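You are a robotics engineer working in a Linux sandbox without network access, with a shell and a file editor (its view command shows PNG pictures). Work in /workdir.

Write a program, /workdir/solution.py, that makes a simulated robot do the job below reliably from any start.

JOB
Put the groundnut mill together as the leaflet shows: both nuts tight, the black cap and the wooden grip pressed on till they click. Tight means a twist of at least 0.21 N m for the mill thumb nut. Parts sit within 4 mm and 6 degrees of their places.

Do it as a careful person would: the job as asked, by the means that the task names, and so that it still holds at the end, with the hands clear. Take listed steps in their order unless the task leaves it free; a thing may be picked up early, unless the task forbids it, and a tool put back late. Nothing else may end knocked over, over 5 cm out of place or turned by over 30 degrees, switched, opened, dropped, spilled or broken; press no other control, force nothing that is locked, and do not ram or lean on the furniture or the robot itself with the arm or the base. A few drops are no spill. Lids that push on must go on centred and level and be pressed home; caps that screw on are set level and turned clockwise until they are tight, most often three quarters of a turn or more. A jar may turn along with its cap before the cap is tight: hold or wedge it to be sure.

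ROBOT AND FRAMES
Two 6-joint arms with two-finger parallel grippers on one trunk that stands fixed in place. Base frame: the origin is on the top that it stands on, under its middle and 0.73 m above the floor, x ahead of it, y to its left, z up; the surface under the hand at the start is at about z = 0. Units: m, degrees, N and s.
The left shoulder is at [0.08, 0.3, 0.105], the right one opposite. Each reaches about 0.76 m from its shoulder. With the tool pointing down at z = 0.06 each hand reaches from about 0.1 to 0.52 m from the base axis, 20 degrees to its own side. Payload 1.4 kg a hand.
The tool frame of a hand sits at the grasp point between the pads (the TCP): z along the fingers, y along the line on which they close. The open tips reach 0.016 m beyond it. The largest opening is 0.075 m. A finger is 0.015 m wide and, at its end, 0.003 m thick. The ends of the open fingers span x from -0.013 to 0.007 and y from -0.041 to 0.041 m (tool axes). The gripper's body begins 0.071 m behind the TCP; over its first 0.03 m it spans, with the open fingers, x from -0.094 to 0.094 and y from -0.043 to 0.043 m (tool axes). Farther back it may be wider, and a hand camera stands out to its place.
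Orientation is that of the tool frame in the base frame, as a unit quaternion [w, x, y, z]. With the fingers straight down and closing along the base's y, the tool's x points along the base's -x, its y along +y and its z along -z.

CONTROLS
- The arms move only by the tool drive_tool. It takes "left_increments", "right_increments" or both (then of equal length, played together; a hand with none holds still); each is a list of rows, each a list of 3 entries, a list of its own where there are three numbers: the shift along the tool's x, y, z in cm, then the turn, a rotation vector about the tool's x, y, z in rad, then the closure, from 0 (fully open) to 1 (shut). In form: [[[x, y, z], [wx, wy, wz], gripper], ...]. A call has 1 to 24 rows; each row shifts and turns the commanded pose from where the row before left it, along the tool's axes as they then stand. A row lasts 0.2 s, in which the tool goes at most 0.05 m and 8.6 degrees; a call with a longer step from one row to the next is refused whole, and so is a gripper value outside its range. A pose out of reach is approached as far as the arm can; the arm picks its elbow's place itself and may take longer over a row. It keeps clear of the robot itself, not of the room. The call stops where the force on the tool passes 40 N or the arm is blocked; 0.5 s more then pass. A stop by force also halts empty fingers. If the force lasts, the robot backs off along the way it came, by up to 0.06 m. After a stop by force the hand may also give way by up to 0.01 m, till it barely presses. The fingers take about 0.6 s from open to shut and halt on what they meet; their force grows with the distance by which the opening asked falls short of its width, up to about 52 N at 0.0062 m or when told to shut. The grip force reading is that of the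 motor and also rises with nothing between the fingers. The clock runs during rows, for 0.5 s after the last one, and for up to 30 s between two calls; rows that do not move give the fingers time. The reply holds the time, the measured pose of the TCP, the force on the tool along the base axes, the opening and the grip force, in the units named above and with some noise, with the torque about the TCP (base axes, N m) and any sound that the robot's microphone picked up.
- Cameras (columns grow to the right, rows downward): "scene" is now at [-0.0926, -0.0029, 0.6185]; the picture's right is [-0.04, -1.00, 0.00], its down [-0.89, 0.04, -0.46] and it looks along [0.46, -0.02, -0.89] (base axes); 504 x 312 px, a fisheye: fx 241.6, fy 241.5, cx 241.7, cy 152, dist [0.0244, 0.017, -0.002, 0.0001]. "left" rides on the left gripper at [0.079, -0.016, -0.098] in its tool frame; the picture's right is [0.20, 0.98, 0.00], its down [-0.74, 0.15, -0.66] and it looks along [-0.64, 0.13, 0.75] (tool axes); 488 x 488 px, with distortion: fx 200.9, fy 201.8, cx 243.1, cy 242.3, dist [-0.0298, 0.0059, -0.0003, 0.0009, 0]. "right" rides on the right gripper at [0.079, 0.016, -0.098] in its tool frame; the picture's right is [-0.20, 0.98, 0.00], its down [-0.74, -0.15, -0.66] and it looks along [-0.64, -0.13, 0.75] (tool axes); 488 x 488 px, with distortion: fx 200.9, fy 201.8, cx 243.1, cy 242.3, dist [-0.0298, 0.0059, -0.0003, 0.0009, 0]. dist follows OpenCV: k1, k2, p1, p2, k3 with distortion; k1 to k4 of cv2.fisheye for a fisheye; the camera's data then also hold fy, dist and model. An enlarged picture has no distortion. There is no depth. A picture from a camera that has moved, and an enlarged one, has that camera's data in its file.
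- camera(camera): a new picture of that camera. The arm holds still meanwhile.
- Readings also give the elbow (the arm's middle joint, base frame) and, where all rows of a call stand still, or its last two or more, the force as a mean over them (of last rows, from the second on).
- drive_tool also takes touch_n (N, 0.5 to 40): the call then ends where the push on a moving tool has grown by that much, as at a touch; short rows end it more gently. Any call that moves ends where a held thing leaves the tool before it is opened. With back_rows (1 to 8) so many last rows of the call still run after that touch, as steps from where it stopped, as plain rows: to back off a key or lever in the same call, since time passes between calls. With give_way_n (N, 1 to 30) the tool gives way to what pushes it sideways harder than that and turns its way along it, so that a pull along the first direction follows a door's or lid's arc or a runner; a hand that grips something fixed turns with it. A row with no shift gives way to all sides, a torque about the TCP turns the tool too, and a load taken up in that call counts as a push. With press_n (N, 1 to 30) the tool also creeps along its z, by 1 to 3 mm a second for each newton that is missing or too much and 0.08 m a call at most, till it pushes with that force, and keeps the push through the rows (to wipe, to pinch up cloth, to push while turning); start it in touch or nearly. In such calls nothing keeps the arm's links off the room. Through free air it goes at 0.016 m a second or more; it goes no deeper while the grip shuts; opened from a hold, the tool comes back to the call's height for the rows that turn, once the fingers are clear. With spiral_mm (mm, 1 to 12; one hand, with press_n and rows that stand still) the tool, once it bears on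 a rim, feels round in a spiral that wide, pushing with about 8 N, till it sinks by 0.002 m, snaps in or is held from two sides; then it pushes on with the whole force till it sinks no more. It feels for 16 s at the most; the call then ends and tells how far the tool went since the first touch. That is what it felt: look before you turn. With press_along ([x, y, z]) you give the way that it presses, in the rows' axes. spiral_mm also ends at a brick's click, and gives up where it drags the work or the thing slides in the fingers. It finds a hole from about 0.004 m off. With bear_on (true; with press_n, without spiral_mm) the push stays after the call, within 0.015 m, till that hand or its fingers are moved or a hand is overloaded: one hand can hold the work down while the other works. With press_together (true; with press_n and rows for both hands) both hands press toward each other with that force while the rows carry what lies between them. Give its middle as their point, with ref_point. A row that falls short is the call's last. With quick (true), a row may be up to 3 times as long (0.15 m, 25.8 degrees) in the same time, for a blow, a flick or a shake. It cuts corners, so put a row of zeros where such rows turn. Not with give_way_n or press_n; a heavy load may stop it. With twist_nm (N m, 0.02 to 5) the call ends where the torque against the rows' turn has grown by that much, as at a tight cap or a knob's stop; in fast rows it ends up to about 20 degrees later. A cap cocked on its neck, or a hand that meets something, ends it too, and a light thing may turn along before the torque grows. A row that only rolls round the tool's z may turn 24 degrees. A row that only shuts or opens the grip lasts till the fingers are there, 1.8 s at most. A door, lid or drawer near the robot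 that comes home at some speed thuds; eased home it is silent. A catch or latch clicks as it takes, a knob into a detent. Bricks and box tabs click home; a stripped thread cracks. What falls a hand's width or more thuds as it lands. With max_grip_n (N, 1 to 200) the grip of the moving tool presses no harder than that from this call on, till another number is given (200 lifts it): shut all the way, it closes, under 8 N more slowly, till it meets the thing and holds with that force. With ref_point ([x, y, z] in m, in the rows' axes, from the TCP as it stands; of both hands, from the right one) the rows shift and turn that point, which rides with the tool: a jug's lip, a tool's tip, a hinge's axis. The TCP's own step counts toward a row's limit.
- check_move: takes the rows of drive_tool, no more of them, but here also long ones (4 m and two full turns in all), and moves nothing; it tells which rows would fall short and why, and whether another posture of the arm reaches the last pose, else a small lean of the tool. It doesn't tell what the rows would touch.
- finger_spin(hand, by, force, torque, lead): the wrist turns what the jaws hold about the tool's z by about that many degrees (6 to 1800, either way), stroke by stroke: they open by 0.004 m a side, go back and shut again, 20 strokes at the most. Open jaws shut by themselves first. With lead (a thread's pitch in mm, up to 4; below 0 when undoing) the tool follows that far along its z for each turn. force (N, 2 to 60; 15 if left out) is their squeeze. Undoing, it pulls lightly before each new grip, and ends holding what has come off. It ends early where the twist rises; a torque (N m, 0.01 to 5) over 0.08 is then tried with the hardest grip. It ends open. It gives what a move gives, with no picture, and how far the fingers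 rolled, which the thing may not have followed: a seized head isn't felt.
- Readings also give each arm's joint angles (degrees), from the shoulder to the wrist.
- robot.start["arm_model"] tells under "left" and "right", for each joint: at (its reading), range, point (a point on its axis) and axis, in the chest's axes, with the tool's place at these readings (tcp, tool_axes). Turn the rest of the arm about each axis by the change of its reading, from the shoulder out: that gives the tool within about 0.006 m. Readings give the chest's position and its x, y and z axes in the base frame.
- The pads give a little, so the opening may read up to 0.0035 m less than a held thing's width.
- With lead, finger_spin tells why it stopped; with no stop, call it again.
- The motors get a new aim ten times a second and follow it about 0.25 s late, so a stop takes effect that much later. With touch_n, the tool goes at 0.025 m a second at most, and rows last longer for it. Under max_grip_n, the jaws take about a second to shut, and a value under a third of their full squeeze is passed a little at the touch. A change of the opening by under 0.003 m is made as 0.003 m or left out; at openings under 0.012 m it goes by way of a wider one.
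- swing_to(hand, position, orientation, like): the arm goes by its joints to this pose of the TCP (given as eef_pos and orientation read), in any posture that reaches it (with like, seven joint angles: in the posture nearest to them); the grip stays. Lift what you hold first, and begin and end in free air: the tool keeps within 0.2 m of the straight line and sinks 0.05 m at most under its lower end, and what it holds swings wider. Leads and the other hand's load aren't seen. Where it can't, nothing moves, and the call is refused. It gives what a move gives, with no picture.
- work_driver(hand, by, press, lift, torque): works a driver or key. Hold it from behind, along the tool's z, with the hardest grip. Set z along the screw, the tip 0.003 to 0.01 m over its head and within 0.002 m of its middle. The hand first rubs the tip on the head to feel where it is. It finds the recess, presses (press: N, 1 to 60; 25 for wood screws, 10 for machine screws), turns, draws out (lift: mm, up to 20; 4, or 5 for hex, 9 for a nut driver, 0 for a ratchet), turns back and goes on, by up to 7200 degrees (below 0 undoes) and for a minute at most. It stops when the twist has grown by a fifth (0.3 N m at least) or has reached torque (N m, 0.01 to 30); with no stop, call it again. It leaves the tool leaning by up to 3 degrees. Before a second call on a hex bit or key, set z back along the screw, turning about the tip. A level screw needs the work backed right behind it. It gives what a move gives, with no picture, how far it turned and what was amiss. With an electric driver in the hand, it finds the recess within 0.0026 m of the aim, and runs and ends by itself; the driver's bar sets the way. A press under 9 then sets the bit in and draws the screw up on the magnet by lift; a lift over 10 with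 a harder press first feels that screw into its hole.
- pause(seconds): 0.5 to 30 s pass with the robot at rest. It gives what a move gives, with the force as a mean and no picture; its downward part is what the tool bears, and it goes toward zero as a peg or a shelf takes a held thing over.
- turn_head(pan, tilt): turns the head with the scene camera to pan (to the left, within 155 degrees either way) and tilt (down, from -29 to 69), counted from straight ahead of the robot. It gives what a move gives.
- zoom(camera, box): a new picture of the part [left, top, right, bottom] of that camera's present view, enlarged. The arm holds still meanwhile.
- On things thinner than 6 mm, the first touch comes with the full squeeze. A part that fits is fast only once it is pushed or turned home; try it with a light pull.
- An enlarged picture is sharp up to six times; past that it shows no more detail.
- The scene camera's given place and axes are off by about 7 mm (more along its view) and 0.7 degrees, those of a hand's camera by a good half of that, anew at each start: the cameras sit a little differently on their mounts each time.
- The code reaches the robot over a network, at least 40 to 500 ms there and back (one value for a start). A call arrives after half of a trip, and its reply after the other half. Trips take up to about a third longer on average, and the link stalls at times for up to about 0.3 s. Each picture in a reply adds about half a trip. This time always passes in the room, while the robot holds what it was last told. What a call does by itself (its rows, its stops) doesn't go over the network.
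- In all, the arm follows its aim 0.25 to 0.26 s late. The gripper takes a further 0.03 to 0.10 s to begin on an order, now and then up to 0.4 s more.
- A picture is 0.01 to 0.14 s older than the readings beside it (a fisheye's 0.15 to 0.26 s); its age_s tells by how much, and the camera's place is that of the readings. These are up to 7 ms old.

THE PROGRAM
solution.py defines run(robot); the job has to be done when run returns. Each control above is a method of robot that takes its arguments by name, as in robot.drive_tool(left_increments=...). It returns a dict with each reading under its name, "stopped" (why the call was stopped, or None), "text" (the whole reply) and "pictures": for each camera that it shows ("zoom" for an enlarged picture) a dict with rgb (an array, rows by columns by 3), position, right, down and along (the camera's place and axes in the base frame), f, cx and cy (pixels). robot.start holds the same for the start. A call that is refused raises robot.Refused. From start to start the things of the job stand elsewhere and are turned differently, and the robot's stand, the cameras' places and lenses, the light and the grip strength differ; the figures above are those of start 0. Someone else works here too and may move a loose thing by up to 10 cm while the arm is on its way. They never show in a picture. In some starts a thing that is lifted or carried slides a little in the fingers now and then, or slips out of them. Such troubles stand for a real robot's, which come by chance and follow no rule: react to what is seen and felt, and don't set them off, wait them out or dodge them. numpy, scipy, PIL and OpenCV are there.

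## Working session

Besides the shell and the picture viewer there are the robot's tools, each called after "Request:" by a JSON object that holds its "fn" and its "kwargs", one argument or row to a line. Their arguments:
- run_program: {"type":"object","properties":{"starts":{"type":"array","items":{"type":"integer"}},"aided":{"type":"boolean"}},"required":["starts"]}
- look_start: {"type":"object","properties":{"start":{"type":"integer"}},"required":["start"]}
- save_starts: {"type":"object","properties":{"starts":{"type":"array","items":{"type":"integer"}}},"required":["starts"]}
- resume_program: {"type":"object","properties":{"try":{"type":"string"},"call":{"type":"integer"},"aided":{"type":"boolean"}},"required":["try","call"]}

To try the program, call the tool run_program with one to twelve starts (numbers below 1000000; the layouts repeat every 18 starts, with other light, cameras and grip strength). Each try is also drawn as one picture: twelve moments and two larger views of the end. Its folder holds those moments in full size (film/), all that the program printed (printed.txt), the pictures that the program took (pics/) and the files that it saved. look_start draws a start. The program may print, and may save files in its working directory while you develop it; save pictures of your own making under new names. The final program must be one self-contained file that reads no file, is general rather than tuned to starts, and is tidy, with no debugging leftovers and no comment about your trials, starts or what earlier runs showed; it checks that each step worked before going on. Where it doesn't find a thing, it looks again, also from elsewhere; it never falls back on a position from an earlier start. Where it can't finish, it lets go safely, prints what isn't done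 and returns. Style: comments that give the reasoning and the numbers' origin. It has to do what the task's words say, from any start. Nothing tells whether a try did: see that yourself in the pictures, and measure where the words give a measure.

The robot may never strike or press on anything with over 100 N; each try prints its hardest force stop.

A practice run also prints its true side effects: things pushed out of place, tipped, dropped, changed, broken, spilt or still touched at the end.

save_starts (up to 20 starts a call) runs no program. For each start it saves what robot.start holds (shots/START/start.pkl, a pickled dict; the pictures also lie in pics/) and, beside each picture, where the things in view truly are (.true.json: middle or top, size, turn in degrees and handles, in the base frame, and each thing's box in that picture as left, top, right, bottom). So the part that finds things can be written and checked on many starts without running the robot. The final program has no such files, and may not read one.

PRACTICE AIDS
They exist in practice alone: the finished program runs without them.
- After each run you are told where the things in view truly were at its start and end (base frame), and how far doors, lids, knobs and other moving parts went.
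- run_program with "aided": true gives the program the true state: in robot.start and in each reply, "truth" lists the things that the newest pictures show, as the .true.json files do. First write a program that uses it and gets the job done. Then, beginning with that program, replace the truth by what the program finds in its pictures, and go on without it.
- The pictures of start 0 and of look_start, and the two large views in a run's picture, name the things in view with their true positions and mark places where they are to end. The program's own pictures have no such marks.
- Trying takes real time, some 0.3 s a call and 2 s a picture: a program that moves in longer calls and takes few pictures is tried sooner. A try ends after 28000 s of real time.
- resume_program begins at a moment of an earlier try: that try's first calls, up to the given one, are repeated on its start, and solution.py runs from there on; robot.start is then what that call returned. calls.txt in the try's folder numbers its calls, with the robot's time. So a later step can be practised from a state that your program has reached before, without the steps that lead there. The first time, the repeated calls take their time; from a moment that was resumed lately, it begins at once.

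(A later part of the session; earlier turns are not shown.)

```bash
cd /workdir/dev; W=150 ./lg 045 236 345 "  drive|get_bearings|see_hold|travel|   sag|learn|second_eye|see_lean|PEG" | head -50; grep -E "OBS grip|PEG|HANDLE|FORK" ../runs/044*/log.txt | sed 's/  */ /g' | cut -c1-130 | head -24
```

```text
[236] sight hopper sup 0.75 d [-0.2 -0.13 -0.3 ] r [-0.16 0.03 0. ]
[249] === TAKE hopper left merit 0.91 at [200. 110. 26.] head -60 tilt 38 -> head 29 tilt 38 pt [42. 24.25 40. ] twist 0 skew 0 SEAT
[251] sight hopper sup 0.79 d [-5.23 2.32 1.43] r [-0.37 0.66 -0.12]
[253] sight hopper sup 0.74 d [-0.53 -0.34 -0.05] r [0.09 0.04 0.16]
[255] sight hopper sup 0.72 d [-0.86 -0.21 -0.08] r [0.19 0.02 0.02]
[262] OBS hopper [ -6.97 -1.44 229.96] lean [1.23 0.41] yaw 89.3 TRUE [399, 269, 256] yaw -90 tilt 1
[264] OBS hopper [ -0.98 -0.32 156.88] lean [-0.03 0.07] yaw 89.8 TRUE [404, 270, 183] yaw -90 tilt 0
[268] OBS hopper [ -0.15 0.37 154.45] lean [ 0.35 -0.01] yaw 89.9 TRUE [405, 271, 180] yaw -90 tilt 0
[270] OBS hopper [ -1.21 -0. 146.15] lean [1.69 0.03] yaw 90.0 TRUE [405, 270, 172] yaw -90 tilt 1
[272] OBS hopper [-0.15 -0.75 94.32] lean [0.61 0.13] yaw 89.6 TRUE [405, 270, 120] yaw -91 tilt 0
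[272] LOWERED True -1.7
[277] RISE hopper 0.2 sup 0.81 TRUE [405, 270, 120] yaw -91 tilt 0
[277] #### saved 6 cpu 22
[277] TROUBLE no arm can bring the bridge from where it lies 
[277] === TAKE bridge left merit 0.07 at [294.53 271. 6.97] head -57 tilt 43 -> head -67 tilt 43 pt [0. 0. 8.] twist 15 skew 0 SEAT
[280] sight bridge sup 0.69 d [-0.43 -1.1 0.42] r [-0.06 0.4 -0.53]
[285] sight bridge sup 0.68 d [0.02 0.36 0.24] r [ 0.01 -0.07 0.12]
[287] sight bridge sup 0.65 d [ 0.15 -0.46 -0.2 ] r [ 0.06 -0.08 -0.07]
[296] OBS bridge [ -1.64 5.23 233.78] lean [-0.43 -0.36] yaw -74.2 TRUE [403, 275, 241] yaw -74 tilt 0
[300] OBS bridge [ 5.56 -3.3 220.91] lean [-0.82 -0.16] yaw -76.6 TRUE [405, 269, 228] yaw -76 tilt 0
[305] OBS bridge [ 0.08 -0.91 220.4 ] lean [0.21 0.2 ] yaw -75.5 TRUE [400, 272, 227] yaw -75 tilt 1
[308] OBS bridge [ 0.01 -1. 210.13] lean [2.72 0.71] yaw -75.3 TRUE [400, 272, 217] yaw -75 tilt 3
[309] OBS bridge [ -4.73 2.34 210.35] lean [3.04 0.9 ] yaw -75.0 TRUE [400, 272, 217] yaw -75 tilt 3
[311] OBS bridge [ -1.18 1.46 185.21] lean [-0.86 0.13] yaw -90.8 TRUE [404, 271, 192] yaw -91 tilt 1
[314] OBS bridge [ 0.27 0.58 180.22] lean [0.29 0.4 ] yaw -91.0 TRUE [405, 270, 187] yaw -91 tilt 0
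[316] OBS bridge [ -0.18 -0.1 170.43] lean [1.88 0.77] yaw -91.2 TRUE [405, 270, 177] yaw -91 tilt 2
[318] OBS bridge [ 0.67 -0.24 147.15] lean [0.3 0.16] yaw -90.9 TRUE [406, 270, 154] yaw -90 tilt 1
[318] LOWERED True -0.8
[323] RISE bridge 0.1 sup 0.77 TRUE [406, 270, 153] yaw -90 tilt 0
[323] #### saved 7 cpu 33
[323] === TAKE nut left merit 0.98 at [392.67 -46.44 9.5 ] head -40 tilt 28 -> head 9 tilt 28 pt [ 0. 0. 13.] twist 0 skew 0 SEAT
[326] sight nut sup 0.49 d [ 1.66 -2.27 2.66] r [0.04 0.4 0.02]
[326] sight nut sup 0.45 d [ 1.15 -1.91 3.07] r [-0.64 -0.33 -0.02]
[326] sight nut sup 0.41 d [ 2.3 -2.73 2.13] r [0.22 0.33 0.04]
[326] reconsider nut sup 0.50 d [-0.07 0.03 0.04] r [-0.01 0.26 0.03]
[326] reconsider nut sup 0.24 d [ 0.88 -0.72 -1.17] r [-0.12 -0.14 4.37]
[326] reconsider nut sup 0.19 d [-0.2 0.28 0.25] r [ 0.17 -0.05 0.71]
[326] reconsider nut sup 0.21 d [-0.45 0.14 0.4 ] r [ 0.01 -0.03 0.03]
[326] reconsider nut sup 0.49 d [-0.09 0.04 0.04] r [-0. 0.27 0.02]
[328] sight nut sup 0.46 d [-0.14 0.51 0.13] r [-0.06 0.09 0.01]
[328] sight nut sup 0.38 d [-0.37 0.65 0.3 ] r [-0.13 -0.1 0.01]
[328] sight nut sup 0.38 d [ 0.11 0.35 -0.09] r [0.03 0.06 0.04]
[330] sight nut sup 0.51 d [ 0.45 0.2 -0.47] r [-0.01 0.03 0.03]
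[330] sight nut sup 0.40 d [ 0.15 0.4 -0.27] r [-0.25 -0.29 -0.1 ]
[330] sight nut sup 0.33 d [ 0.85 -0.08 -0.71] r [0.23 0.2 0.11]
[339] OBS nut [ 1.27 69.97 192.22] lean [-0.37 0.03] yaw 10.0 TRUE [404, 340, 203] yaw -13 tilt 1 [194, 227, 10] yaw 147 tilt 0
[345] see_peg peg sup 0.67 d [0.14 0.06 0.12] r [0. 0. 0.]
[345] OBS nut [ 1.22 72.4 182.03] lean [-0.07 -0.16] yaw 9.1 TRUE [404, 342, 193] yaw -14 tilt 1 [194, 227, 10] yaw 147 tilt 0
[662] HANDLE [ 37.23 -29.86 22.16] [ 1.09 1.1 -76.87] [358, 258, 209] yaw -166 tilt 3
[662] FORK left 18 astray -77 head 30 tilt 46
[687] HANDLE [-30.64 -93.62 65.86] [ 0.24 2.59 -11.41] [395, 223, 209] yaw -99 tilt 3
[687] FORK left 4 astray -10 head -60 tilt 38
[718] HANDLE [-45.44 -92.74 74.99] [ 0.51 2.53 -1.2 ] [403, 222, 209] yaw -89 tilt 3
[743] HANDLE [-124.51 -54.17 127.38] [1.26 2.44 0.11] [403, 222, 209] yaw -89 tilt 3
[765] OBS grip [ 2.58 -101.1 245.77] lean [ 0.41 -0.08] yaw 29.2 TRUE [406, 169, 274] yaw -126 tilt 3
[769] PEG [-0.59 -1.01 -3.64] TRUE [403, 269, 124] yaw 31 tilt 1
[769] OBS grip [ 0.3 -93.58 237.9 ] lean [0.34 0.51] yaw 30.4 TRUE [404, 176, 263] yaw -124 tilt 4
[773] PEG [-0.52 -1.05 -3.59] TRUE [403, 269, 124] yaw 31 tilt 1
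[773] OBS grip [ 1.33 -92.92 234.47] lean [0.6 0.13] yaw 30.5 TRUE [405, 177, 259] yaw -123 tilt 3
[776] PEG [-0.35 -1.05 -3.38] TRUE [403, 269, 124] yaw 31 tilt 1
[776] OBS grip [ 1.53 -93.18 223.13] lean [ 2.44 -0.67] yaw 30.7 TRUE [406, 176, 248] yaw -123 tilt 4
[778] OBS grip [ 1.69 -93.6 205.49] lean [-0.51 -0.81] yaw 30.2 TRUE [405, 176, 234] yaw -123 tilt 3
[783] HANDLE [-43.78 -94.25 76.74] [ 0.43 2.44 -0.54] [404, 222, 209] yaw -89 tilt 3
[788] HANDLE [-45.15 -93.43 73.51] [ 0.65 2.69 -0.11] [404, 222, 209] yaw -89 tilt 3
[794] HANDLE [ 4.04 7.09 58.29] [0. 3. 0.56] [404, 222, 209] yaw -89 tilt 3
[800] HANDLE [ 2.47 -0.49 48.14] [0.26 2.66 0.63] [404, 222, 209] yaw -89 tilt 3
[805] HANDLE [ 1.58 2.34 36.94] [0.05 3.09 0.43] [404, 222, 209] yaw -89 tilt 3
[808] HANDLE [ 1.34 0.25 36.58] [-0. 3.17 0.42] [404, 222, 209] yaw -89 tilt 3
[811] HANDLE [ 0.24 -3.62 28.59] [-0.11 2.78 0.5 ] [403, 222, 209] yaw -89 tilt 3
[814] HANDLE [-0.34 -1.2 27.67] [-0.18 3.19 0.37] [403, 222, 209] yaw -89 tilt 3
[817] HANDLE [ 1.02 1.34 18.1 ] [-0.14 3.1 0.32] [403, 222, 209] yaw -89 tilt 3
[820] HANDLE [ 0.89 -0.49 10.09] [-0.12 3.21 0.45] [403, 222, 209] yaw -89 tilt 3
```

```bash
cd /workdir/dev; cat p1_geom.py p2_vision.py
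```

```text
import contextlib
import copy
import functools

import numpy as np
import cv2
from scipy.optimize import least_squares
from scipy.sparse.csgraph import dijkstra
from scipy.spatial import ConvexHull, cKDTree
from scipy.spatial.transform import Rotation

# ----------------------------------------------------------------------------
# Poses are 4 x 4 matrices. Lengths are metres; MM and DEG make numbers legible.
# ----------------------------------------------------------------------------
MM, DEG = 1e-3, np.pi / 180
UP = np.array([0.0, 0.0, 1.0])


def unit(v):
    v = np.asarray(v, float)
    return v / np.maximum(np.linalg.norm(v, axis=-1, keepdims=True), 1e-12)


def length(v):
    return float(np.linalg.norm(v))


def wrap(angle, period=2 * np.pi):
    return (angle + period / 2) % period - period / 2


def turn(vector):
    return cv2.Rodrigues(np.asarray(vector, float))[0]


def turn_of(matrix):
    return Rotation.from_matrix(matrix[:3, :3]).as_rotvec()


def pose(place=(0, 0, 0), axes=None):
    T = np.eye(4)
    T[:3, 3] = place
    if axes is not None:
        T[:3, :3] = axes
    return T


def upright(place, yaw=0.0):
    return pose(place, turn(UP * yaw))


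def inverse(T):
    return pose(-T[:3, :3].T @ T[:3, 3], T[:3, :3].T)


def carry(T, points):
    return np.asarray(points, float) @ T[:3, :3].T + T[:3, 3]


def shifted(T, by):
    return pose(T[:3, 3] + by, T[:3, :3])


def turned_about(T, vector, point):
    R = turn(vector)
    return pose(R @ (T[:3, 3] - point) + point, R @ T[:3, :3])


def yaw_of(T):
    return float(np.arctan2(T[1, 0], T[0, 0]))


def angle_between(a, b):
    return float(np.arctan2(length(np.cross(a, b)), np.dot(a, b)))


def swing(a, b):
    """The shortest turn that takes direction a to direction b."""
    return unit(np.cross(a, b)) * angle_between(a, b)


def around(points, margin):
    """The points, each moved by a margin in all six directions."""
    return np.vstack([points + margin * way for way in np.vstack([np.eye(3), -np.eye(3)])])


def blend(A, B, share):
    return pose(A[:3, 3] + share * (B[:3, 3] - A[:3, 3]),
                A[:3, :3] @ turn(share * turn_of(inverse(A) @ B)))


# ----------------------------------------------------------------------------
# Solids. Each gives what a ray meets first, and points on its edges as seen
# from an eye, `spacing` radians apart.
# ----------------------------------------------------------------------------
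def line_points(a, b, step):
    n = max(int(round(length(b - a) / step)), 1)
    share = (np.arange(n)[:, None] + 0.5) / n
    return a + share * (b - a), np.tile(unit(b - a), (n, 1))


class Lathe:
    """A turned solid. The profile lists (radius, height) in mm; a third entry
    of 0 marks a rounded corner, which shows no edge of its own."""

    def __init__(self, profile, at=(0, 0), colour=None, outline=True):
        self.r = np.array([p[0] for p in profile]) * MM
        self.z = np.array([p[1] for p in profile]) * MM
        self.sharp = [len(p) < 3 or p[2] for p in profile]
        self.at = np.array([at[0], at[1], 0]) * MM
        self.colour, self.outline = colour, outline

    def hull(self):
        a = np.arange(12) * np.pi / 6
        return np.vstack([np.c_[r * np.cos(a), r * np.sin(a), 0 * a + z]
                          for r, z in zip(self.r, self.z)]) + self.at

    def skin(self, step):
        rings = []
        for r0, z0, r1, z1 in zip(self.r, self.z, self.r[1:], self.z[1:]):
            for share in np.linspace(0, 1, int(np.hypot(r1 - r0, z1 - z0) / step) + 2):
                r, z = r0 + share * (r1 - r0), z0 + share * (z1 - z0)
                a = np.linspace(0, 2 * np.pi, int(2 * np.pi * r / step) + 3)[1:]
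                rings.append(np.c_[r * np.cos(a), r * np.sin(a), 0 * a + z])
        return np.vstack(rings) + self.at

    def edges(self, eye, spacing):
        found, step = [], spacing * length(self.at + self.z.mean() * UP - eye)
        for r, z, sharp in zip(self.r, self.z, self.sharp):
            if sharp and r > 0:
                n = max(int(2 * np.pi * r / step), 12)
                a = (np.arange(n) + 0.5) * 2 * np.pi / n
                found.append((np.c_[r * np.cos(a), r * np.sin(a), 0 * a + z] + self.at,
                              np.c_[-np.sin(a), np.cos(a), 0 * a]))
        e = eye - self.at
        for r0, z0, r1, z1 in zip(self.r, self.z, self.r[1:], self.z[1:]):
            if z1 <= z0 or not self.outline:
                continue  # flats and bores have no outline
            # A cone's outline is where its tangent plane holds the eye.
            c = (r0 + (r1 - r0) * (e[2] - z0) / (z1 - z0)) / max(np.hypot(e[0], e[1]), 1e-9)
            if abs(c) < 1:
                for a in np.arctan2(e[1], e[0]) + np.array([-1, 1]) * np.arccos(c):
                    out = np.array([np.cos(a), np.sin(a), 0])
                    found.append(line_points(self.at + r0 * out + z0 * UP,
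                                             self.at + r1 * out + z1 * UP, step))
        return found

    def hit(self, origin, rays):
        """Distance along each unit ray to the surface (inf for a miss)."""
        o = origin - self.at
        best = np.full(len(rays), np.inf)
        dz, flat = rays[:, 2], rays[:, 0] ** 2 + rays[:, 1] ** 2
        across, start = rays[:, :2] @ o[:2], o[0] ** 2 + o[1] ** 2
        with np.errstate(all="ignore"):
            for r0, z0, r1, z1 in zip(self.r, self.z, self.r[1:], self.z[1:]):
                if z0 == z1:
                    t = (z0 - o[2]) / dz
                    rr = start + 2 * t * across + t * t * flat
                    ok = (t > 0) & (rr >= min(r0, r1) ** 2) & (rr <= max(r0, r1) ** 2)
                    best = np.where(ok & (t < best), t, best)
                    continue
                k = (r1 - r0) / (z1 - z0)
                m = r0 + k * (o[2] - z0)
                a, b = flat - (k * dz) ** 2, across - m * k * dz
                root = np.sqrt(b * b - a * (start - m * m))
                for t in ((-b - root) / a, (-b + root) / a):
                    z = o[2] + t * dz
                    ok = (t > 0) & (z >= min(z0, z1)) & (z <= max(z0, z1))
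                    best = np.where(ok & (t < best), t, best)
        return best


class Block:
    """A convex solid between two polygons with corresponding corners (mm)."""

    def __init__(self, bottom, top, colour=None, posts=True):
        self.bottom, self.top = np.array(bottom, float) * MM, np.array(top, float) * MM
        self.colour, self.posts = colour, posts
        b, t, n = self.bottom, self.top, len(bottom)
        faces = [b[:3], t[:3]] + [(b[i], b[(i + 1) % n], t[i]) for i in range(n)]
        normals = unit([np.cross(f[1] - f[0], f[2] - f[0]) for f in faces])
        inward = np.array([f[0] for f in faces]) - self.hull().mean(0)
        self.normals = normals * np.sign(np.sum(normals * inward, 1))[:, None]
        self.limits = (self.hull() @ self.normals.T).max(0)

    def hull(self):
        return np.vstack([self.bottom, self.top])

    def skin(self, step):
        middle = self.top.mean(0)
        rings = []
        for a, b in ((self.bottom, self.top), (self.top, 0 * self.top + middle)):
            count = int(np.linalg.norm(b - a, axis=1).max() / step) + 2
            rings += [a + share * (b - a) for share in np.linspace(0, 1, count)]
        return np.vstack([np.linspace(p, q, int(length(q - p) / step) + 2)
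                          for ring in rings for p, q in zip(ring, np.roll(ring, 1, 0))])

    def edges(self, eye, spacing):
        b, t, n, step = self.bottom, self.top, len(self.top), spacing * length(self.hull().mean(0) - eye)
        lines = [(ring[i], ring[(i + 1) % n]) for ring in (b, t) for i in range(n)]
        if self.posts:
            lines += list(zip(b, t))
        return [line_points(p, q, step) for p, q in lines]

    def hit(self, origin, rays):
        speed = rays @ self.normals.T
        with np.errstate(all="ignore"):
            t = (self.limits - self.normals @ origin) / speed
        enter = np.where(speed < 0, t, -np.inf).max(1)
        leave = np.where(speed > 0, t, np.inf).min(1)
        return np.where((enter < leave) & (enter > 0), enter, np.inf)


class Placed:
    """Solids at a pose within a larger model."""

    def __init__(self, solids, T):
        self.solids, self.T = solids, T

    def hull(self):
        return carry(self.T, hull_of(self.solids))

    def edges(self, eye, spacing):
        return [(carry(self.T, points), along @ self.T[:3, :3].T) for solid in self.solids
                for points, along in solid.edges(carry(inverse(self.T), eye), spacing)]

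    def hit(self, origin, rays):
        return first_hit([(self.solids, self.T)], origin, rays)


def prism(outline, z0, z1, colour=None, **how):
    return Block([(x, y, z0) for x, y in outline], [(x, y, z1) for x, y in outline], colour, **how)


def box(x0, x1, y0, y1, z0, z1, colour=None, **how):
    return prism([(x0, y0), (x1, y0), (x1, y1), (x0, y1)], z0, z1, colour, **how)


def rounded(half_x, half_y, radius):
    return [(sx * (half_x - radius) + radius * np.cos(a), sy * (half_y - radius) + radius * np.sin(a))
            for k, (sx, sy) in enumerate([(1, 1), (-1, 1), (-1, -1), (1, -1)])
            for a in (k + np.linspace(0, 1, 4)) * np.pi / 2]


def hexagon(flats, at=(0, 0)):
    a = np.arange(6) * np.pi / 3
    return np.c_[np.cos(a), np.sin(a)] * flats / np.sqrt(3) + at


def first_hit(scene, eye, rays):
    """Distance along rays to a scene, which is a list of (solids, pose)."""
    best = np.full(len(rays), np.inf)
    for solids, T in scene:
        origin, local = carry(inverse(T), eye), rays @ T[:3, :3]
        for solid in solids:
            best = np.minimum(best, solid.hit(origin, local))
    return best


def hull_of(solids):
    return np.vstack([solid.hull() for solid in solids])


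def skin_of(solids, step):
    """Points on the solids' surfaces, about one to a cube of side `step`."""
    points = np.vstack([solid.skin(step) for solid in solids])
    return points[np.unique(np.round(points / (0.7 * step)), axis=0, return_index=True)[1]]


# ----------------------------------------------------------------------------
# Pictures, and fitting a model's edges to them.
# ----------------------------------------------------------------------------
class View:
    """A picture with its camera. eye is the camera's pose (right, down, along)."""

    def __init__(self, picture, eye=None):
        self.rgb = np.asarray(picture["rgb"])
        self.height, self.width = self.rgb.shape[:2]
        self.focal = np.array([picture["f"], picture.get("fy", picture["f"])], float)
        self.centre = np.array([picture["cx"], picture["cy"]], float)
        self.model, self.dist = picture.get("model"), picture.get("dist")
        axes = np.array([picture["right"], picture["down"], picture["along"]], float).T
        u, _, vt = np.linalg.svd(axes)
        self.eye = pose(picture["position"], u @ vt) if eye is None else eye
        # Logarithms make an edge as strong in shade as in bright light.
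        self.log = cv2.GaussianBlur(np.log(self.rgb.astype(np.float32) + 12), (0, 0), 0.8)

    def project(self, points):
        c = carry(inverse(self.eye), np.atleast_2d(points))
        xy = c[..., :2] / np.maximum(c[..., 2:], 1e-3)
        rr = np.sum(xy * xy, -1, keepdims=True) if self.model else None
        if self.model == "fisheye":
            a = np.arctan(np.sqrt(rr))
            xy = unit(xy) * a * (1 + sum(k * a ** (2 * i + 2) for i, k in enumerate(self.dist)))
        elif self.model:
            k1, k2, p1, p2 = self.dist[:4]
            x, y, rr = xy[:, :1], xy[:, 1:], np.minimum(rr, 4.0)
            xy = xy * (1 + k1 * rr + k2 * rr * rr) + np.hstack(
                [2 * p1 * x * y + p2 * (rr + 2 * x * x), p1 * (rr + 2 * y * y) + 2 * p2 * x * y])
        return xy * self.focal + self.centre

    def inside(self, pixels, margin=0):
        return np.all((pixels >= margin) & (pixels <= np.array([self.width, self.height]) - 1 - margin), -1)

    def box_around(self, points):
        """A square box for zoom that holds the points, as far as the picture goes."""
        pixels = np.clip(self.project(points), 0, [self.width, self.height])
        side = int(np.clip(np.ptp(pixels, axis=0).max(), 84, self.height))  # 84 px: six times enlarged
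        corner = (pixels.min(0) + pixels.max(0) - side) / 2
        left, top = np.clip(corner, 0, [self.width - side, self.height - side]).astype(int).tolist()
        return [left, top, left + side, top + side]

    def pick(self, image, pixels, beyond):
        """The image's values at the nearest pixels; `beyond` outside of it."""
        column = np.clip(pixels[..., 0] + 0.5, 0, self.width - 1).astype(int)
        row = np.clip(pixels[..., 1] + 0.5, 0, self.height - 1).astype(int)
        return np.where(self.inside(pixels), image[row, column], beyond)

    def sample(self, image, pixels):
        pixels = np.asarray(pixels, np.float32)
        return cv2.remap(image, pixels[..., 0], pixels[..., 1], cv2.INTER_LINEAR,
                         borderMode=cv2.BORDER_REPLICATE)


def visible_edges(view, solids, T, others, spacing=5.0):
    """Points on the edges that the view shows of a model at T, with their
    directions, about `spacing` pixels apart."""
    eye = view.eye[:3, 3]
    local_eye = carry(inverse(T), eye)
    found = [edge for solid in solids for edge in solid.edges(local_eye, spacing / view.focal[0])]
    points = carry(T, np.vstack([p for p, _ in found]))
    along = np.vstack([d for _, d in found]) @ T[:3, :3].T
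    keep = view.inside(view.project(points), 3) & ((points - eye) @ view.eye[:3, 2] > 0.02)
    points, along = points[keep], along[keep]
    far = np.linalg.norm(points - eye, axis=1)
    keep = first_hit([(solids, T)] + list(others), eye, unit(points - eye)) > far - 0.7 * MM
    return points[keep], along[keep]


def edge_normals(view, points, along):
    pixels = view.project(points)
    tangent = unit(view.project(points + 0.2 * MM * along) - pixels)
    return pixels, tangent, np.c_[-tangent[:, 1], tangent[:, 0]]


def edge_profiles(view, pixels, tangent, normal, reach):
    """How much like an edge (0 to 1) the picture is at each whole pixel up to
    `reach` along each normal, and that edge's offset to a fraction of a pixel."""
    offsets = np.arange(-reach - 2, reach + 3, dtype=float)
    line = pixels[:, None] + offsets[None, :, None] * normal[:, None]
    strips = [view.sample(view.log, line + s * tangent[:, None]) for s in (-1.5, 0, 1.5)]
    mean = sum(strips) / 3
    across = np.linalg.norm(mean[:, 2:] - mean[:, :-2], axis=2) / 2
    lengthwise = np.linalg.norm(strips[2] - strips[0], axis=2)[:, 2:-2] / 3
    left, mid, right = across[:, :-2], across[:, 1:-1], across[:, 2:]
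    peak = (mid > left) & (mid >= right)
    fine = offsets[2:-2] + np.where(peak, (right - left) / (2 * (2 * mid - left - right) + 1e-9), 0)
    # Sensor grain gives slopes of about 0.015 a pixel; clear edges 0.05 and more.
    strength = mid ** 2 / (mid ** 2 + 0.04 ** 2 + (2 * lengthwise) ** 2)
    return np.where(peak, strength, 0), fine


def fit(views, solids, T, others=(), spread=(5 * MM, 3 * DEG), prior=None, reach=4 * MM, pivot=None):
    """Moves the model from T until its edges lie on the pictures' edges.

    Each edge point is drawn to the picture's edges within a window that
    narrows from `reach` to about a pixel. `spread` is how far the model may
    plausibly be from `prior`: shift and turn, each one number or one for each
    axis of the frame, about `pivot` (else the model's middle). Returns the pose, the share of the edges that the
    pictures bear out, and the covariance (shift, turn) about the model's middle."""
    prior = T if prior is None else prior
    hull = hull_of(solids)
    middle = (hull.min(0) + hull.max(0)) / 2 if pivot is None else pivot
    stiffness = np.diag(1 / np.r_[np.ones(3) * spread[0], np.ones(3) * spread[1]] ** 2)
    support, H = 0.0, stiffness
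    for stage in range(7):
        gathered = []
        centre = carry(T, middle)
        for view in views:
            points, along = visible_edges(view, solids, T, others)
            if len(points) < 5:
                continue
            pixels, tangent, normal = edge_normals(view, points, along)
            scale = view.focal[0] / length(points.mean(0) - view.eye[:3, 3])
            window = max(reach * scale * 0.55 ** stage if stage < 5 else 0, 1.2)
            strength, offset = edge_profiles(view, pixels, tangent, normal, int(min(2 * window + 2, 60)))
            slope = np.stack([np.sum((view.project(points + 1e-4 * e) - pixels) * normal, 1) / 1e-4
                              for e in np.eye(3)], 1)
            gathered.append((np.hstack([slope, np.cross(points - centre, slope)]), strength, offset, window))
        if not gathered:
            return T, 0.0, np.linalg.inv(stiffness)
        away = np.r_[centre - carry(prior, middle), turn_of(T @ inverse(prior))]
        step = np.zeros(6)
        for _ in range(5):
            H, g, borne = stiffness.copy(), -stiffness @ (away + step), []
            for J, strength, offset, window in gathered:
                miss = offset - (J @ step)[:, None]
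                pull = strength * np.exp(-0.5 * (miss / window) ** 2)
                total = pull.sum(1) + 0.15  # the 0.15 stands for "no edge here"
                # Neighbouring points err alike, so each counts as 2 px off at best.
                weight = pull.sum(1) / total / (4 + window ** 2)
                H += J.T @ (J * weight[:, None])
                g += J.T @ ((pull * miss).sum(1) / total / (4 + window ** 2))
                borne.append(pull.max(1))
            step += np.linalg.solve(H, g)
        support = float(np.concatenate(borne).mean())
        T = shifted(turned_about(T, step[3:], centre), step[:3])
    return T, support, np.linalg.inv(H)


def edge_strengths(view, solids, T, others):
    """For each point on a model's visible edges, how well the picture shows an edge there (0 to 1)."""
    points, along = visible_edges(view, solids, T, others)
    if len(points) < 5:
        return np.zeros(1)
    return edge_profiles(view, *edge_normals(view, points, along), 2)[0].max(1)


def slide_to_edges(view, solids, T, others, reach):
    """Slides the model across the view, by up to `reach`, to where its edges
    match best. Returns the pose there and the match (0 to 1)."""
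    points, along = visible_edges(view, solids, T, others, spacing=8)
    if len(points) < 8:
        return T, 0.0
    depth = (points.mean(0) - view.eye[:3, 3]) @ view.eye[:3, 2]
    pixels, _, normal = edge_normals(view, points, along)
    span = reach * view.focal[0] / depth
    stride = max(span / 24, 1.0)
    soft = cv2.GaussianBlur(view.log, (0, 0), 0.7 * stride)
    slopes = [cv2.Sobel(soft, -1, 1 - i, i) * (stride + 1) / 16 for i in (0, 1)]
    steps = np.arange(-span, span + stride / 2, stride)
    shifts = np.stack(np.meshgrid(steps, steps), -1).reshape(-1, 2)
    at = pixels + shifts[:, None]
    gx, gy = (view.sample(slope, at) for slope in slopes)
    across = np.sum((gx * normal[:, :1] + gy * normal[:, 1:]) ** 2, 2)
    lengthwise = np.sum((gy * normal[:, :1] - gx * normal[:, 1:]) ** 2, 2)
    match = (across / (across + 0.04 ** 2 + 4 * lengthwise)).mean(1)
    best = int(np.argmax(match))
    return shifted(T, view.eye[:3, :2] @ (shifts[best] * depth / view.focal)), float(match[best])


def locate(view, solids, T, others, spread, reach, pivot=None, wide=False):
    """Fits a model that may be up to `reach` from T: across the view, and if the
    search is `wide`, along it too. Returns its pose and support."""
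    hull = carry(T, hull_of(solids))
    line = hull.mean(0) - view.eye[:3, 3]
    # Depths are so close together that the model's outline moves by about 1.5 mm from one to the next.
    count = int(reach / length(line) * np.ptp(hull, axis=0).max() / (3 * MM)) + 1 if wide else 0
    slid = sorted((slide_to_edges(view, solids, shifted(T, unit(line) * reach * n / max(count, 1)), others, reach)
                   for n in range(-count, count + 1)), key=lambda start: -start[1])
    return max((fit([view], solids, start, others, spread, T, 3 * MM, pivot)[:2]
                for start in [T] + [start for start, _ in slid[:3]]), key=lambda f: f[1])
```

```bash
cd /workdir/dev; cat p3_models.py p4_kin.py p5_find.py
```

```text
# ----------------------------------------------------------------------------
# The mill's parts (mm), measured in enlarged pictures. Each stands on z = 0.
# ----------------------------------------------------------------------------
POST, PIN = 72, 94  # how far the posts and the crank's pin are from the spindle

STAND = [box(-99.5, 99.5, -64.8, 64.8, 3.5, 20.6, "wood"),
         prism(rounded(89.8, 51.3, 18.2), 20.6, 30, "red", posts=False),
         Lathe([(14.8, 30), (14.8, 60.5, 0), (13.8, 61.5), (6.9, 61.5), (5.3, 60.4), (5.3, 30, 0)], colour="red")]
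for end in (-POST, POST):
    STAND += [Lathe([(9.3, 30), (7.7, 38, 0), (7.7, 120.2), (0, 120.2)], (end, 0), "red"),
              Lathe([(4.5, 120.2), (4.5, 152.5, 0), (3.95, 152.6, 0), (3.95, 177, 0), (3, 178), (0, 178)], (end, 0))]

HOLDER = [box(-40, 40, -35, 35, 0, 45, "wood")]

MODELS = {
    "bowl": [Lathe([(50.9, 0), (56.1, 33, 0), (56.4, 34), (52.8, 34), (48.3, 3.6), (18.5, 3.6), (18.5, 22.3),
                    (16.4, 22.3), (16.4, 0)], colour="light")],
    "spindle": [Lathe([(3.5, 0, 0), (5, 1.5), (5, 160), (0, 160)]),
                Lathe([(3.5, 176, 0), (3.5, 184.3, 0), (2, 187), (0, 187)]), prism(hexagon(8.5), 160, 174.2),
                Block(np.c_[hexagon(8.5), [174.2] * 6], np.c_[hexagon(6.6), [176] * 6])],
    "lower burr": [Lathe([(27.9, 0), (27.9, 15), (5.5, 15), (5.5, 0)], colour="dark")],
    "upper burr": [Lathe([(5.5, 0), (27.9, 0), (27.9, 15), (13, 15), (13, 19), (11, 21), (5.5, 21), (5.5, 0, 0)],
                         colour="light")],
    "worm": [Lathe([(7.3, 0), (9.5, 0), (9.5, 34), (5.6, 34), (5.6, 1.7), (7.3, 0, 0)], colour="light"),
             Lathe([(9.5, 3, 0), (12.1, 5, 0), (12.1, 27, 0), (9.5, 30, 0)], colour="light", outline=False)],
    "hopper": [Lathe([(23.5, 0), (52.9, 34.1), (52.9, 46), (49.3, 46), (49.3, 34.2), (21, 0)], colour="red")],
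    "bridge": [box(-62, -10, -7.1, 7.1, 0.6, 13.3, "light"), box(10, 62, -7.1, 7.1, 0.6, 13.3, "light")],
    "nut": [Lathe([(5.3, 0), (8.7, 0), (8.7, 6, 0), (14.7, 6), (14.7, 18.2, 0), (14, 19), (4, 19), (4, 1.3),
                   (5.3, 0, 0)], colour="gold")],
    "collar": [Lathe([(6.8, 0), (11, 0), (11, 30), (6.8, 30), (5.4, 28.6), (5.4, 1.4), (6.8, 0, 0)], colour="light")],
    "crank": [Lathe([(12.3, 0), (12.3, 14.3), (4.6, 14.3), (4.6, 0, 0)], colour="red"),
              box(11, 83, -6.8, 6.8, 0.7, 10.6, "red"),
              Lathe([(0, 0), (12, 0), (12, 14.5), (0, 14.5)], (PIN, 0), "red"),
              Lathe([(4, 14.5), (4, 38.3, 0), (2.3, 41), (0, 41)], (PIN, 0))],
    "cap": [Lathe([(0, 0), (11, 0), (11, 16), (6.5, 19.7, 0), (0, 20)], colour="dark")],
    "grip": [Lathe([(0, 0), (11.2, 0, 0), (12, 1), (12, 28, 0), (14.4, 42, 0), (12.2, 54.3, 0), (8, 56, 0),
                    (0, 56)], colour="wood")],
}
for end in (-1, 1):
    MODELS["hopper"] += [Lathe([(5.2, 26), (11, 26), (11, 52), (5.2, 52), (5.2, 26.1, 0)], (end * POST, 0), "red"),
                         box(*sorted([end * 51, end * 62]), -5.4, 5.4, 35, 46, "red")]
for x, bore in ((-POST, 5.3), (0, 5.9), (POST, 5.3)):
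    MODELS["bridge"].append(Lathe([(12, 0), (12, 14), (bore, 14), (bore, 0)], (x, 0), "light"))


def hand_solids(opening):
    """What of its own hand the hand camera sees, a little oversize (tool axes)."""
    solids = [box(-94, 13, -52, 52, -101, -62)]
    for s in (-1, 1):
        def section(x0, x1, thick, z):
            y = s * (opening / MM / 2 - 0.6)
            return [(x0, y, z), (x1, y, z), (x1, y + s * thick, z), (x0, y + s * min(thick, 9), z)]
        knuckle = section(-18, 8.5, 7, -5)
        solids += [Block(section(-2, 8, 4, 17), knuckle), Block(knuckle, section(-62, 11, 28, -62))]
    return solids


class Kind:
    """A sort of part. period is the turn about its axis after which it looks the
    same (0 for a round part); shade is a grey's (cool, bright), see Colours."""

    def __init__(self, name, solids, colour, period=0.0, shade=None, bore=None):
        self.name, self.solids, self.colour = name, solids, colour
        self.period, self.shade = period, shade
        self.bore = bore and [Lathe([bore, (bore[0], bore[1] - 1, 0)])]
        hull = hull_of(solids)
        self.middle = (hull.min(0) + hull.max(0)) / 2
        self.size = float(np.max(hull.max(0) - self.middle))
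        self.skin = skin_of(solids, 4 * MM)
        # Points of the main colour: a few well within the part, many on its skin, and its corners.
        painted = [s for s in solids if s.colour == colour] or solids
        skins = [(skin_of([s], self.size / 3), s.hull().mean(0)) for s in painted]
        self.core = np.vstack([skin + 3 * MM * unit(middle - skin) for skin, middle in skins])
        self.patch = skin_of(painted, self.size / 8)
        self.corners = hull_of(painted)[ConvexHull(hull_of(painted)).vertices]


KINDS = {k.name: k for k in [
    Kind("plate", STAND[1:3], "red", np.pi), Kind("holder", HOLDER, "wood", np.pi),
    Kind("bowl", MODELS["bowl"], "light", shade=(0.11, 0.0)),
    Kind("spindle", MODELS["spindle"], "light"),
    Kind("lower burr", MODELS["lower burr"], "dark", shade=(0.2, -0.5), bore=(5.5, 15)),
    Kind("upper burr", MODELS["upper burr"], "light", shade=(0.19, 0.05), bore=(5.5, 21)),
    Kind("worm", MODELS["worm"], "light", shade=(0.17, -0.1)),
    Kind("hopper", MODELS["hopper"], "red", np.pi),
    Kind("bridge", MODELS["bridge"], "light", np.pi, shade=(0.19, 0.05)),
    Kind("nut", MODELS["nut"], "gold"),
    Kind("collar", MODELS["collar"], "light", shade=(0.09, 0.2)),
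    Kind("crank", MODELS["crank"], "red", 2 * np.pi),
    Kind("cap", MODELS["cap"], "dark", shade=(0.19, -0.75)),
    Kind("grip", MODELS["grip"], "wood")]}


# ----------------------------------------------------------------------------
# The arm's geometry.
# ----------------------------------------------------------------------------
def spins(axis, angles):
    """Rotation matrices about one coordinate axis, for an array of angles."""
    R = np.zeros(np.shape(angles) + (3, 3))
    i, j = (axis + 1) % 3, (axis + 2) % 3
    R[..., axis, axis] = 1
    R[..., i, i] = R[..., j, j] = np.cos(angles)
    R[..., j, i], R[..., i, j] = np.sin(angles), -np.sin(angles)
    return R


MOVING = [0, 1, 3, 4, 5, 6]  # of the seven joints in the readings, the third is fixed
LEVEL_HAND = np.array([[0, 0, 1], [0, 1, 0], [-1, 0, 0]], float)  # fingers along x, camera below


def hand_axes(heading, tilt, roll=0.0):
    """Tool axes with the fingers `tilt` from straight down, towards `heading`."""
    return turn(UP * heading) @ spins(1, np.pi / 2 - tilt) @ spins(0, roll) @ LEVEL_HAND


class Linkage:
    """Closed-form kinematics for arrays of poses. The six joints are: azimuth,
    upper arm's elevation, elbow bend, wrist bend, wrist yaw and roll."""

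    def __init__(self, model, chest):
        point, axis = np.array(model["point"]) + chest, unit(model["axis"])
        self.base, shoulder, elbow, wrist = point[0], point[1], point[3], point[4]
        ends = np.linalg.lstsq(np.c_[axis[5], -axis[6]], point[6] - point[5], rcond=None)[0]
        cross = point[6] + ends[1] * axis[6]  # where the yaw and roll axes meet
        tool = pose(np.array(model["tcp"]) + chest, np.array(model["tool_axes"]).T)
        self.shoulder = np.array([length((shoulder - self.base)[:2]), shoulder[2]])
        self.links = length(elbow - shoulder), length(wrist - elbow), length(cross - wrist)
        self.offset = -carry(inverse(tool), cross)
        now = self.joints(tool)
        room = (np.array(model["range"]) - np.array(model["at"])[:, None])[MOVING] * DEG
        # Each joint's sense follows from its axis; these are the axes of mine.
        side = np.array([-np.sin(now[0]), np.cos(now[0]), 0])
        mine = [UP, -side, side, side, np.cross(unit(cross - wrist), side), tool[:3, 2]]
        self.sense = np.sign(np.sum(axis[MOVING] * mine, 1))
        self.zero = now - self.sense * np.array(model["at"])[MOVING] * DEG
        self.low, self.high = np.sort(now[:, None] + self.sense[:, None] * room, 1).T

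    def from_readings(self, degrees):
        return self.zero + self.sense * np.array(degrees)[MOVING] * DEG

    def joints(self, T):
        """Joint angles for tool poses; NaN where the arm is too short."""
        R = T[..., :3, :3]
        w = T[..., :3, 3] - R @ self.offset - [*self.base[:2], 0]
        azimuth = np.arctan2(w[..., 1], w[..., 0])
        local = spins(2, -azimuth) @ R @ LEVEL_HAND.T
        yaw = np.arcsin(np.clip(local[..., 1, 0], -1, 1))
        pitch = np.arctan2(local[..., 2, 0], local[..., 0, 0])
        roll = np.arctan2(-local[..., 1, 2], local[..., 1, 1])
        upper, fore, short = self.links
        out = np.hypot(w[..., 0], w[..., 1]) - self.shoulder[0] - short * np.cos(pitch)
        up = w[..., 2] - self.shoulder[1] - short * np.sin(pitch)
        with np.errstate(invalid="ignore"):
            bend = np.arccos((out ** 2 + up ** 2 - upper ** 2 - fore ** 2) / (2 * upper * fore))
        lift = np.arctan2(up, out) + np.arctan2(fore * np.sin(bend), upper + fore * np.cos(bend))
        return np.stack([azimuth, lift, bend, wrap(lift - bend - pitch), yaw, roll], -1)

    def skeleton(self, q):
        """Shoulder, elbow, wrist and wrist cross for joint angles."""
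        slopes = np.cumsum(q[..., 1:4] * [1, -1, -1], -1)
        steps = np.stack([np.cos(slopes), np.sin(slopes)], -1) * np.array(self.links)[:, None]
        plane = self.shoulder + np.cumsum(np.concatenate([0 * steps[..., :1, :], steps], -2), -2)
        return np.stack([self.base[0] + plane[..., 0] * np.cos(q[..., :1]),
                         self.base[1] + plane[..., 0] * np.sin(q[..., :1]), plane[..., 1]], -1)

    def tool(self, q):
        q = np.asarray(q, float)
        T = np.zeros(q.shape[:-1] + (4, 4))
        T[..., :3, :3] = (spins(2, q[..., 0]) @ spins(1, q[..., 2] + q[..., 3] - q[..., 1])
                          @ spins(2, q[..., 4]) @ spins(0, q[..., 5]) @ LEVEL_HAND)
        T[..., :3, 3] = self.skeleton(q)[..., 3, :] + T[..., :3, :3] @ self.offset
        T[..., 3, 3] = 1
        return T

    def slack(self, q):
        """How far the joints are from their nearest stop (negative: out of reach).
        A nearly straight elbow counts as a stop, as the arm is unsteady there; so does the
        fold of elbow and wrist at which check_move has the hand meet the upper arm."""
        room = np.minimum(np.minimum(q - self.low, self.high - q).min(-1), 160 * DEG - q[..., 2] - 0.42 * q[..., 3])
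        return np.nan_to_num(np.minimum(room, (q[..., 2] - 14 * DEG) / 2), nan=-1.0)


# ----------------------------------------------------------------------------
# Finding things on the table by colour, outline and edges.
# ----------------------------------------------------------------------------
def stitched(tiles, focal=850.0):
    """One picture from enlarged pictures that a camera took without moving."""
    ends = [(np.array([[0, 0], t["rgb"].shape[1::-1]]) - [t["cx"], t["cy"]]) / t["f"] for t in tiles]
    low, high = np.min(ends, (0, 1)), np.max(ends, (0, 1))
    size = tuple(int(n) for n in (high - low) * focal)
    total, weight = 0, 1e-6
    for tile in tiles:
        k = focal / tile["f"]
        warp = np.c_[np.eye(2) * k, -low * focal - k * np.array([tile["cx"], tile["cy"]])]
        ramps = [np.minimum(np.arange(n) + 1, n - np.arange(n)) for n in tile["rgb"].shape[:2]]
        share = cv2.warpAffine(np.minimum.outer(*ramps).astype(np.float32) ** 2, warp, size)[..., None]
        total += share * cv2.warpAffine(tile["rgb"], warp, size, borderMode=cv2.BORDER_REPLICATE)
        weight += share
    return dict(tiles[0], rgb=(total / weight).astype(np.uint8), f=focal, cx=-low[0] * focal, cy=-low[1] * focal)


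class Colours:
    """Sorts a view's pixels by their colour against the green table's, which
    cancels the camera's cast and the light. warm is log(red / green), cool is
    log(blue / green) and bright is log(green), each less the table's."""

    def __init__(self, view):
        log = cv2.GaussianBlur(view.log, (0, 0), 0.7)
        r, g, b = log.transpose(2, 0, 1)
        green = (g - r > 0.07) & (2 * g - r - b > 0.08) & (g > 3.6)
        r, g, b = (log - (np.median(log[green], 0) if green.any() else 0)).transpose(2, 0, 1)
        self.warm, self.cool, self.bright = r - g, b - g, g
        self.blank = view.rgb.max(2) == 0
        # Measured (warm, cool): table within 0.06 of nought, greys (0.17, 0.1 to 0.2),
        # wood (0.42, -0.1 to -0.25), brass (0.38, -0.67), red paint (0.9, 0.1).
        red = self.warm > 0.6
        gold = ~red & (self.cool < -0.38) & (self.warm > 0.12)
        wood = ~red & ~gold & (self.warm > 0.29) & (self.cool < 0.03)
        # Black gloss mirrors the table's green, but darker than any shadow.
        self.table = ~gold & (0.7 * self.warm + 0.3 * self.cool < 0.085) & (self.bright > -0.8)
        grey = ~(red | gold | wood | self.table | self.blank)
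        self.masks = {"red": red, "gold": gold, "wood": wood,
                      "light": grey & (self.bright > -0.65), "dark": grey & (self.bright < -0.15)}


def silhouette(view, scene, grown=0):
    """The pixels that the scene's solids cover, widened by `grown` pixels."""
    mask = np.zeros((view.height, view.width), np.uint8)
    for solids, T in scene:
        for solid in solids:
            points = carry(T, solid.hull())
            if np.max((points - view.eye[:3, 3]) @ view.eye[:3, 2]) > 0.01:
                cv2.fillConvexPoly(mask, cv2.convexHull(np.round(view.project(points)).astype(np.int32)), 1)
    return cv2.dilate(mask, np.ones((2 * grown + 1,) * 2, np.uint8)) > 0


def outline_match(view, image, kind, poses, fine=True):
    """For each pose, the image's mean within the part's outline less that just
    outside it. For an image that is 1 on the part's colour, a true pose gives about 1."""
    def seen(points, poses):
        return view.project(points @ poses[:, :3, :3].transpose(0, 2, 1) + poses[:, None, :3, 3])

    scores = view.pick(image, seen(kind.patch if fine else kind.core, poses), 0.5).mean(1)
    likely = scores > (0 if fine else 0.55)
    angles = np.linspace(0, 2 * np.pi, 33 if fine else 13)[1:]
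    ways = np.c_[np.cos(angles), np.sin(angles)]
    corners = seen(kind.corners, poses[likely])
    rim = np.take_along_axis(corners, np.argmax(corners @ ways.T, 1)[..., None], 1)
    rim = np.concatenate([rim, (rim + np.roll(rim, 1, 1)) / 2], 1)
    ways = np.vstack([ways, unit(ways + np.roll(ways, 1, 0))])
    scale = view.focal[0] / np.linalg.norm(poses[likely, :3, 3] - view.eye[:3, 3], axis=1)
    scores[likely] -= view.pick(image, rim + ways * scale[:, None, None] * (2 if fine else 5) * MM, 0.5).mean(1)
    return np.where(likely, scores, 0)


def grid(low, high, step):
    x, y = np.meshgrid(*[np.arange(a, b + step / 2, step) for a, b in zip(low[:2], high[:2])])
    return np.c_[x.ravel(), y.ravel(), 0 * x.ravel()]


def search(view, colours, kind, rest, low, high, known, count=1):
    """Looks for a part that rests on the table in the pose `rest`, at any turn,
    with its middle between the corners low and high. `known` is the scene of
    things already placed. Returns (score, pose) for the likely spots, best first."""
    image = colours.masks[kind.colour].astype(np.float32)
    image[silhouette(view, known, 1) | colours.blank] = 0.5
    middle = carry(rest, kind.middle)
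    period = kind.period if rest[2, 2] ** 2 > 0.9 else 2 * np.pi
    yaws = np.arange(0, period + 1e-6, min(7 * MM / kind.size, 15 * DEG))
    spots = grid(low, high, np.clip(kind.size / 10, 3 * MM, 7 * MM)) + middle[2] * UP
    # Only spots near a rim of the right colour can hold the part.
    span = int(kind.size * view.focal[0] / length(spots.mean(0) - view.eye[:3, 3])) | 1
    share = view.pick(cv2.blur((image > 0.7).astype(np.float32), (span, span)), view.project(spots), 0)
    spots = spots[(share > 0.04) & (view.pick(cv2.dilate(colours.table.astype(np.uint8), np.ones((3 * span,) * 2)),
                                             view.project(spots), 0) > 0)]
    if len(spots) == 0:
        return []
    poses = np.tile([upright((0, 0, 0), yaw) @ shifted(rest, -middle) for yaw in yaws], (len(spots), 1, 1, 1))
    poses[..., :3, 3] += spots[:, None]
    scores = np.stack([outline_match(view, image, kind, poses[:, j], False) for j in range(len(yaws))], 1)
    found = []
    while len(found) < 14 and scores.max() > 0.25 and sum(f[0] > 1.35 for f in found) < count:
        i, j = np.unravel_index(np.argmax(scores), scores.shape)
        # Trying the other quarter turns too tells the ends and sides of a nearly even part apart.
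        quarters = range(int(round((yaws[-1] - yaws[0]) / (np.pi / 2))) or 1)
        starts = [turned_about(poses[i, j], n * np.pi / 2 * UP, spots[i]) for n in quarters]
        found.append(max((judged(view, colours, image, kind, T, known) for T in starts), key=lambda f: f[0]))
        scores[np.linalg.norm(spots - spots[i], axis=1) < kind.size + 8 * MM] = 0
    return sorted(found, key=lambda f: -f[0])


def judged(view, colours, image, kind, T, known):
    """Fits the part's edges from T. The score adds outline and edges, each up to
    1, and takes off for a grey of the wrong shade."""
    for step in (3 * MM, 2 * MM, 1 * MM):
        turns = (0, -0.7, 0.7) if kind.period or abs(T[2, 2]) < 0.9 else (0,)
        near = np.array([shifted(turned_about(T, UP * n * step / kind.size, carry(T, kind.middle)), by)
                         for by in grid([-step] * 2, [step] * 2, step) for n in turns])
        scores = outline_match(view, image, kind, near)
        T = near[np.argmax(scores)]
    if scores.max() < 0.3:
        return float(scores.max()), T
    spread = ([3 * MM, 3 * MM, 0.3 * MM], [0.2 * DEG, 0.2 * DEG, 5 * DEG])
    T, support, _ = max((fit([view], kind.solids, T, known, spread, reach=reach * MM) for reach in (1.5, 4)),
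                        key=lambda f: f[1])
    if kind.bore:
        # The bore is what tells a burr from the cooker's discs of the same size.
        support = (support + edge_strengths(view, kind.bore, T, known).mean()) / 2
    score = outline_match(view, image, kind, T[None])[0] + support
    if kind.shade is not None:
        pixels = view.project(carry(T, kind.patch))
        pixels = pixels[view.pick(image, pixels, 0) > 0.7]
        if len(pixels):
            cool, bright = (np.percentile(view.pick(i, pixels, 0), 60) for i in (colours.cool, colours.bright))
            score -= max(abs(cool - kind.shade[0]) - 0.03, 0) * 6 + max(abs(bright - kind.shade[1]) - 0.25, 0) * 2
    return float(score), T
```

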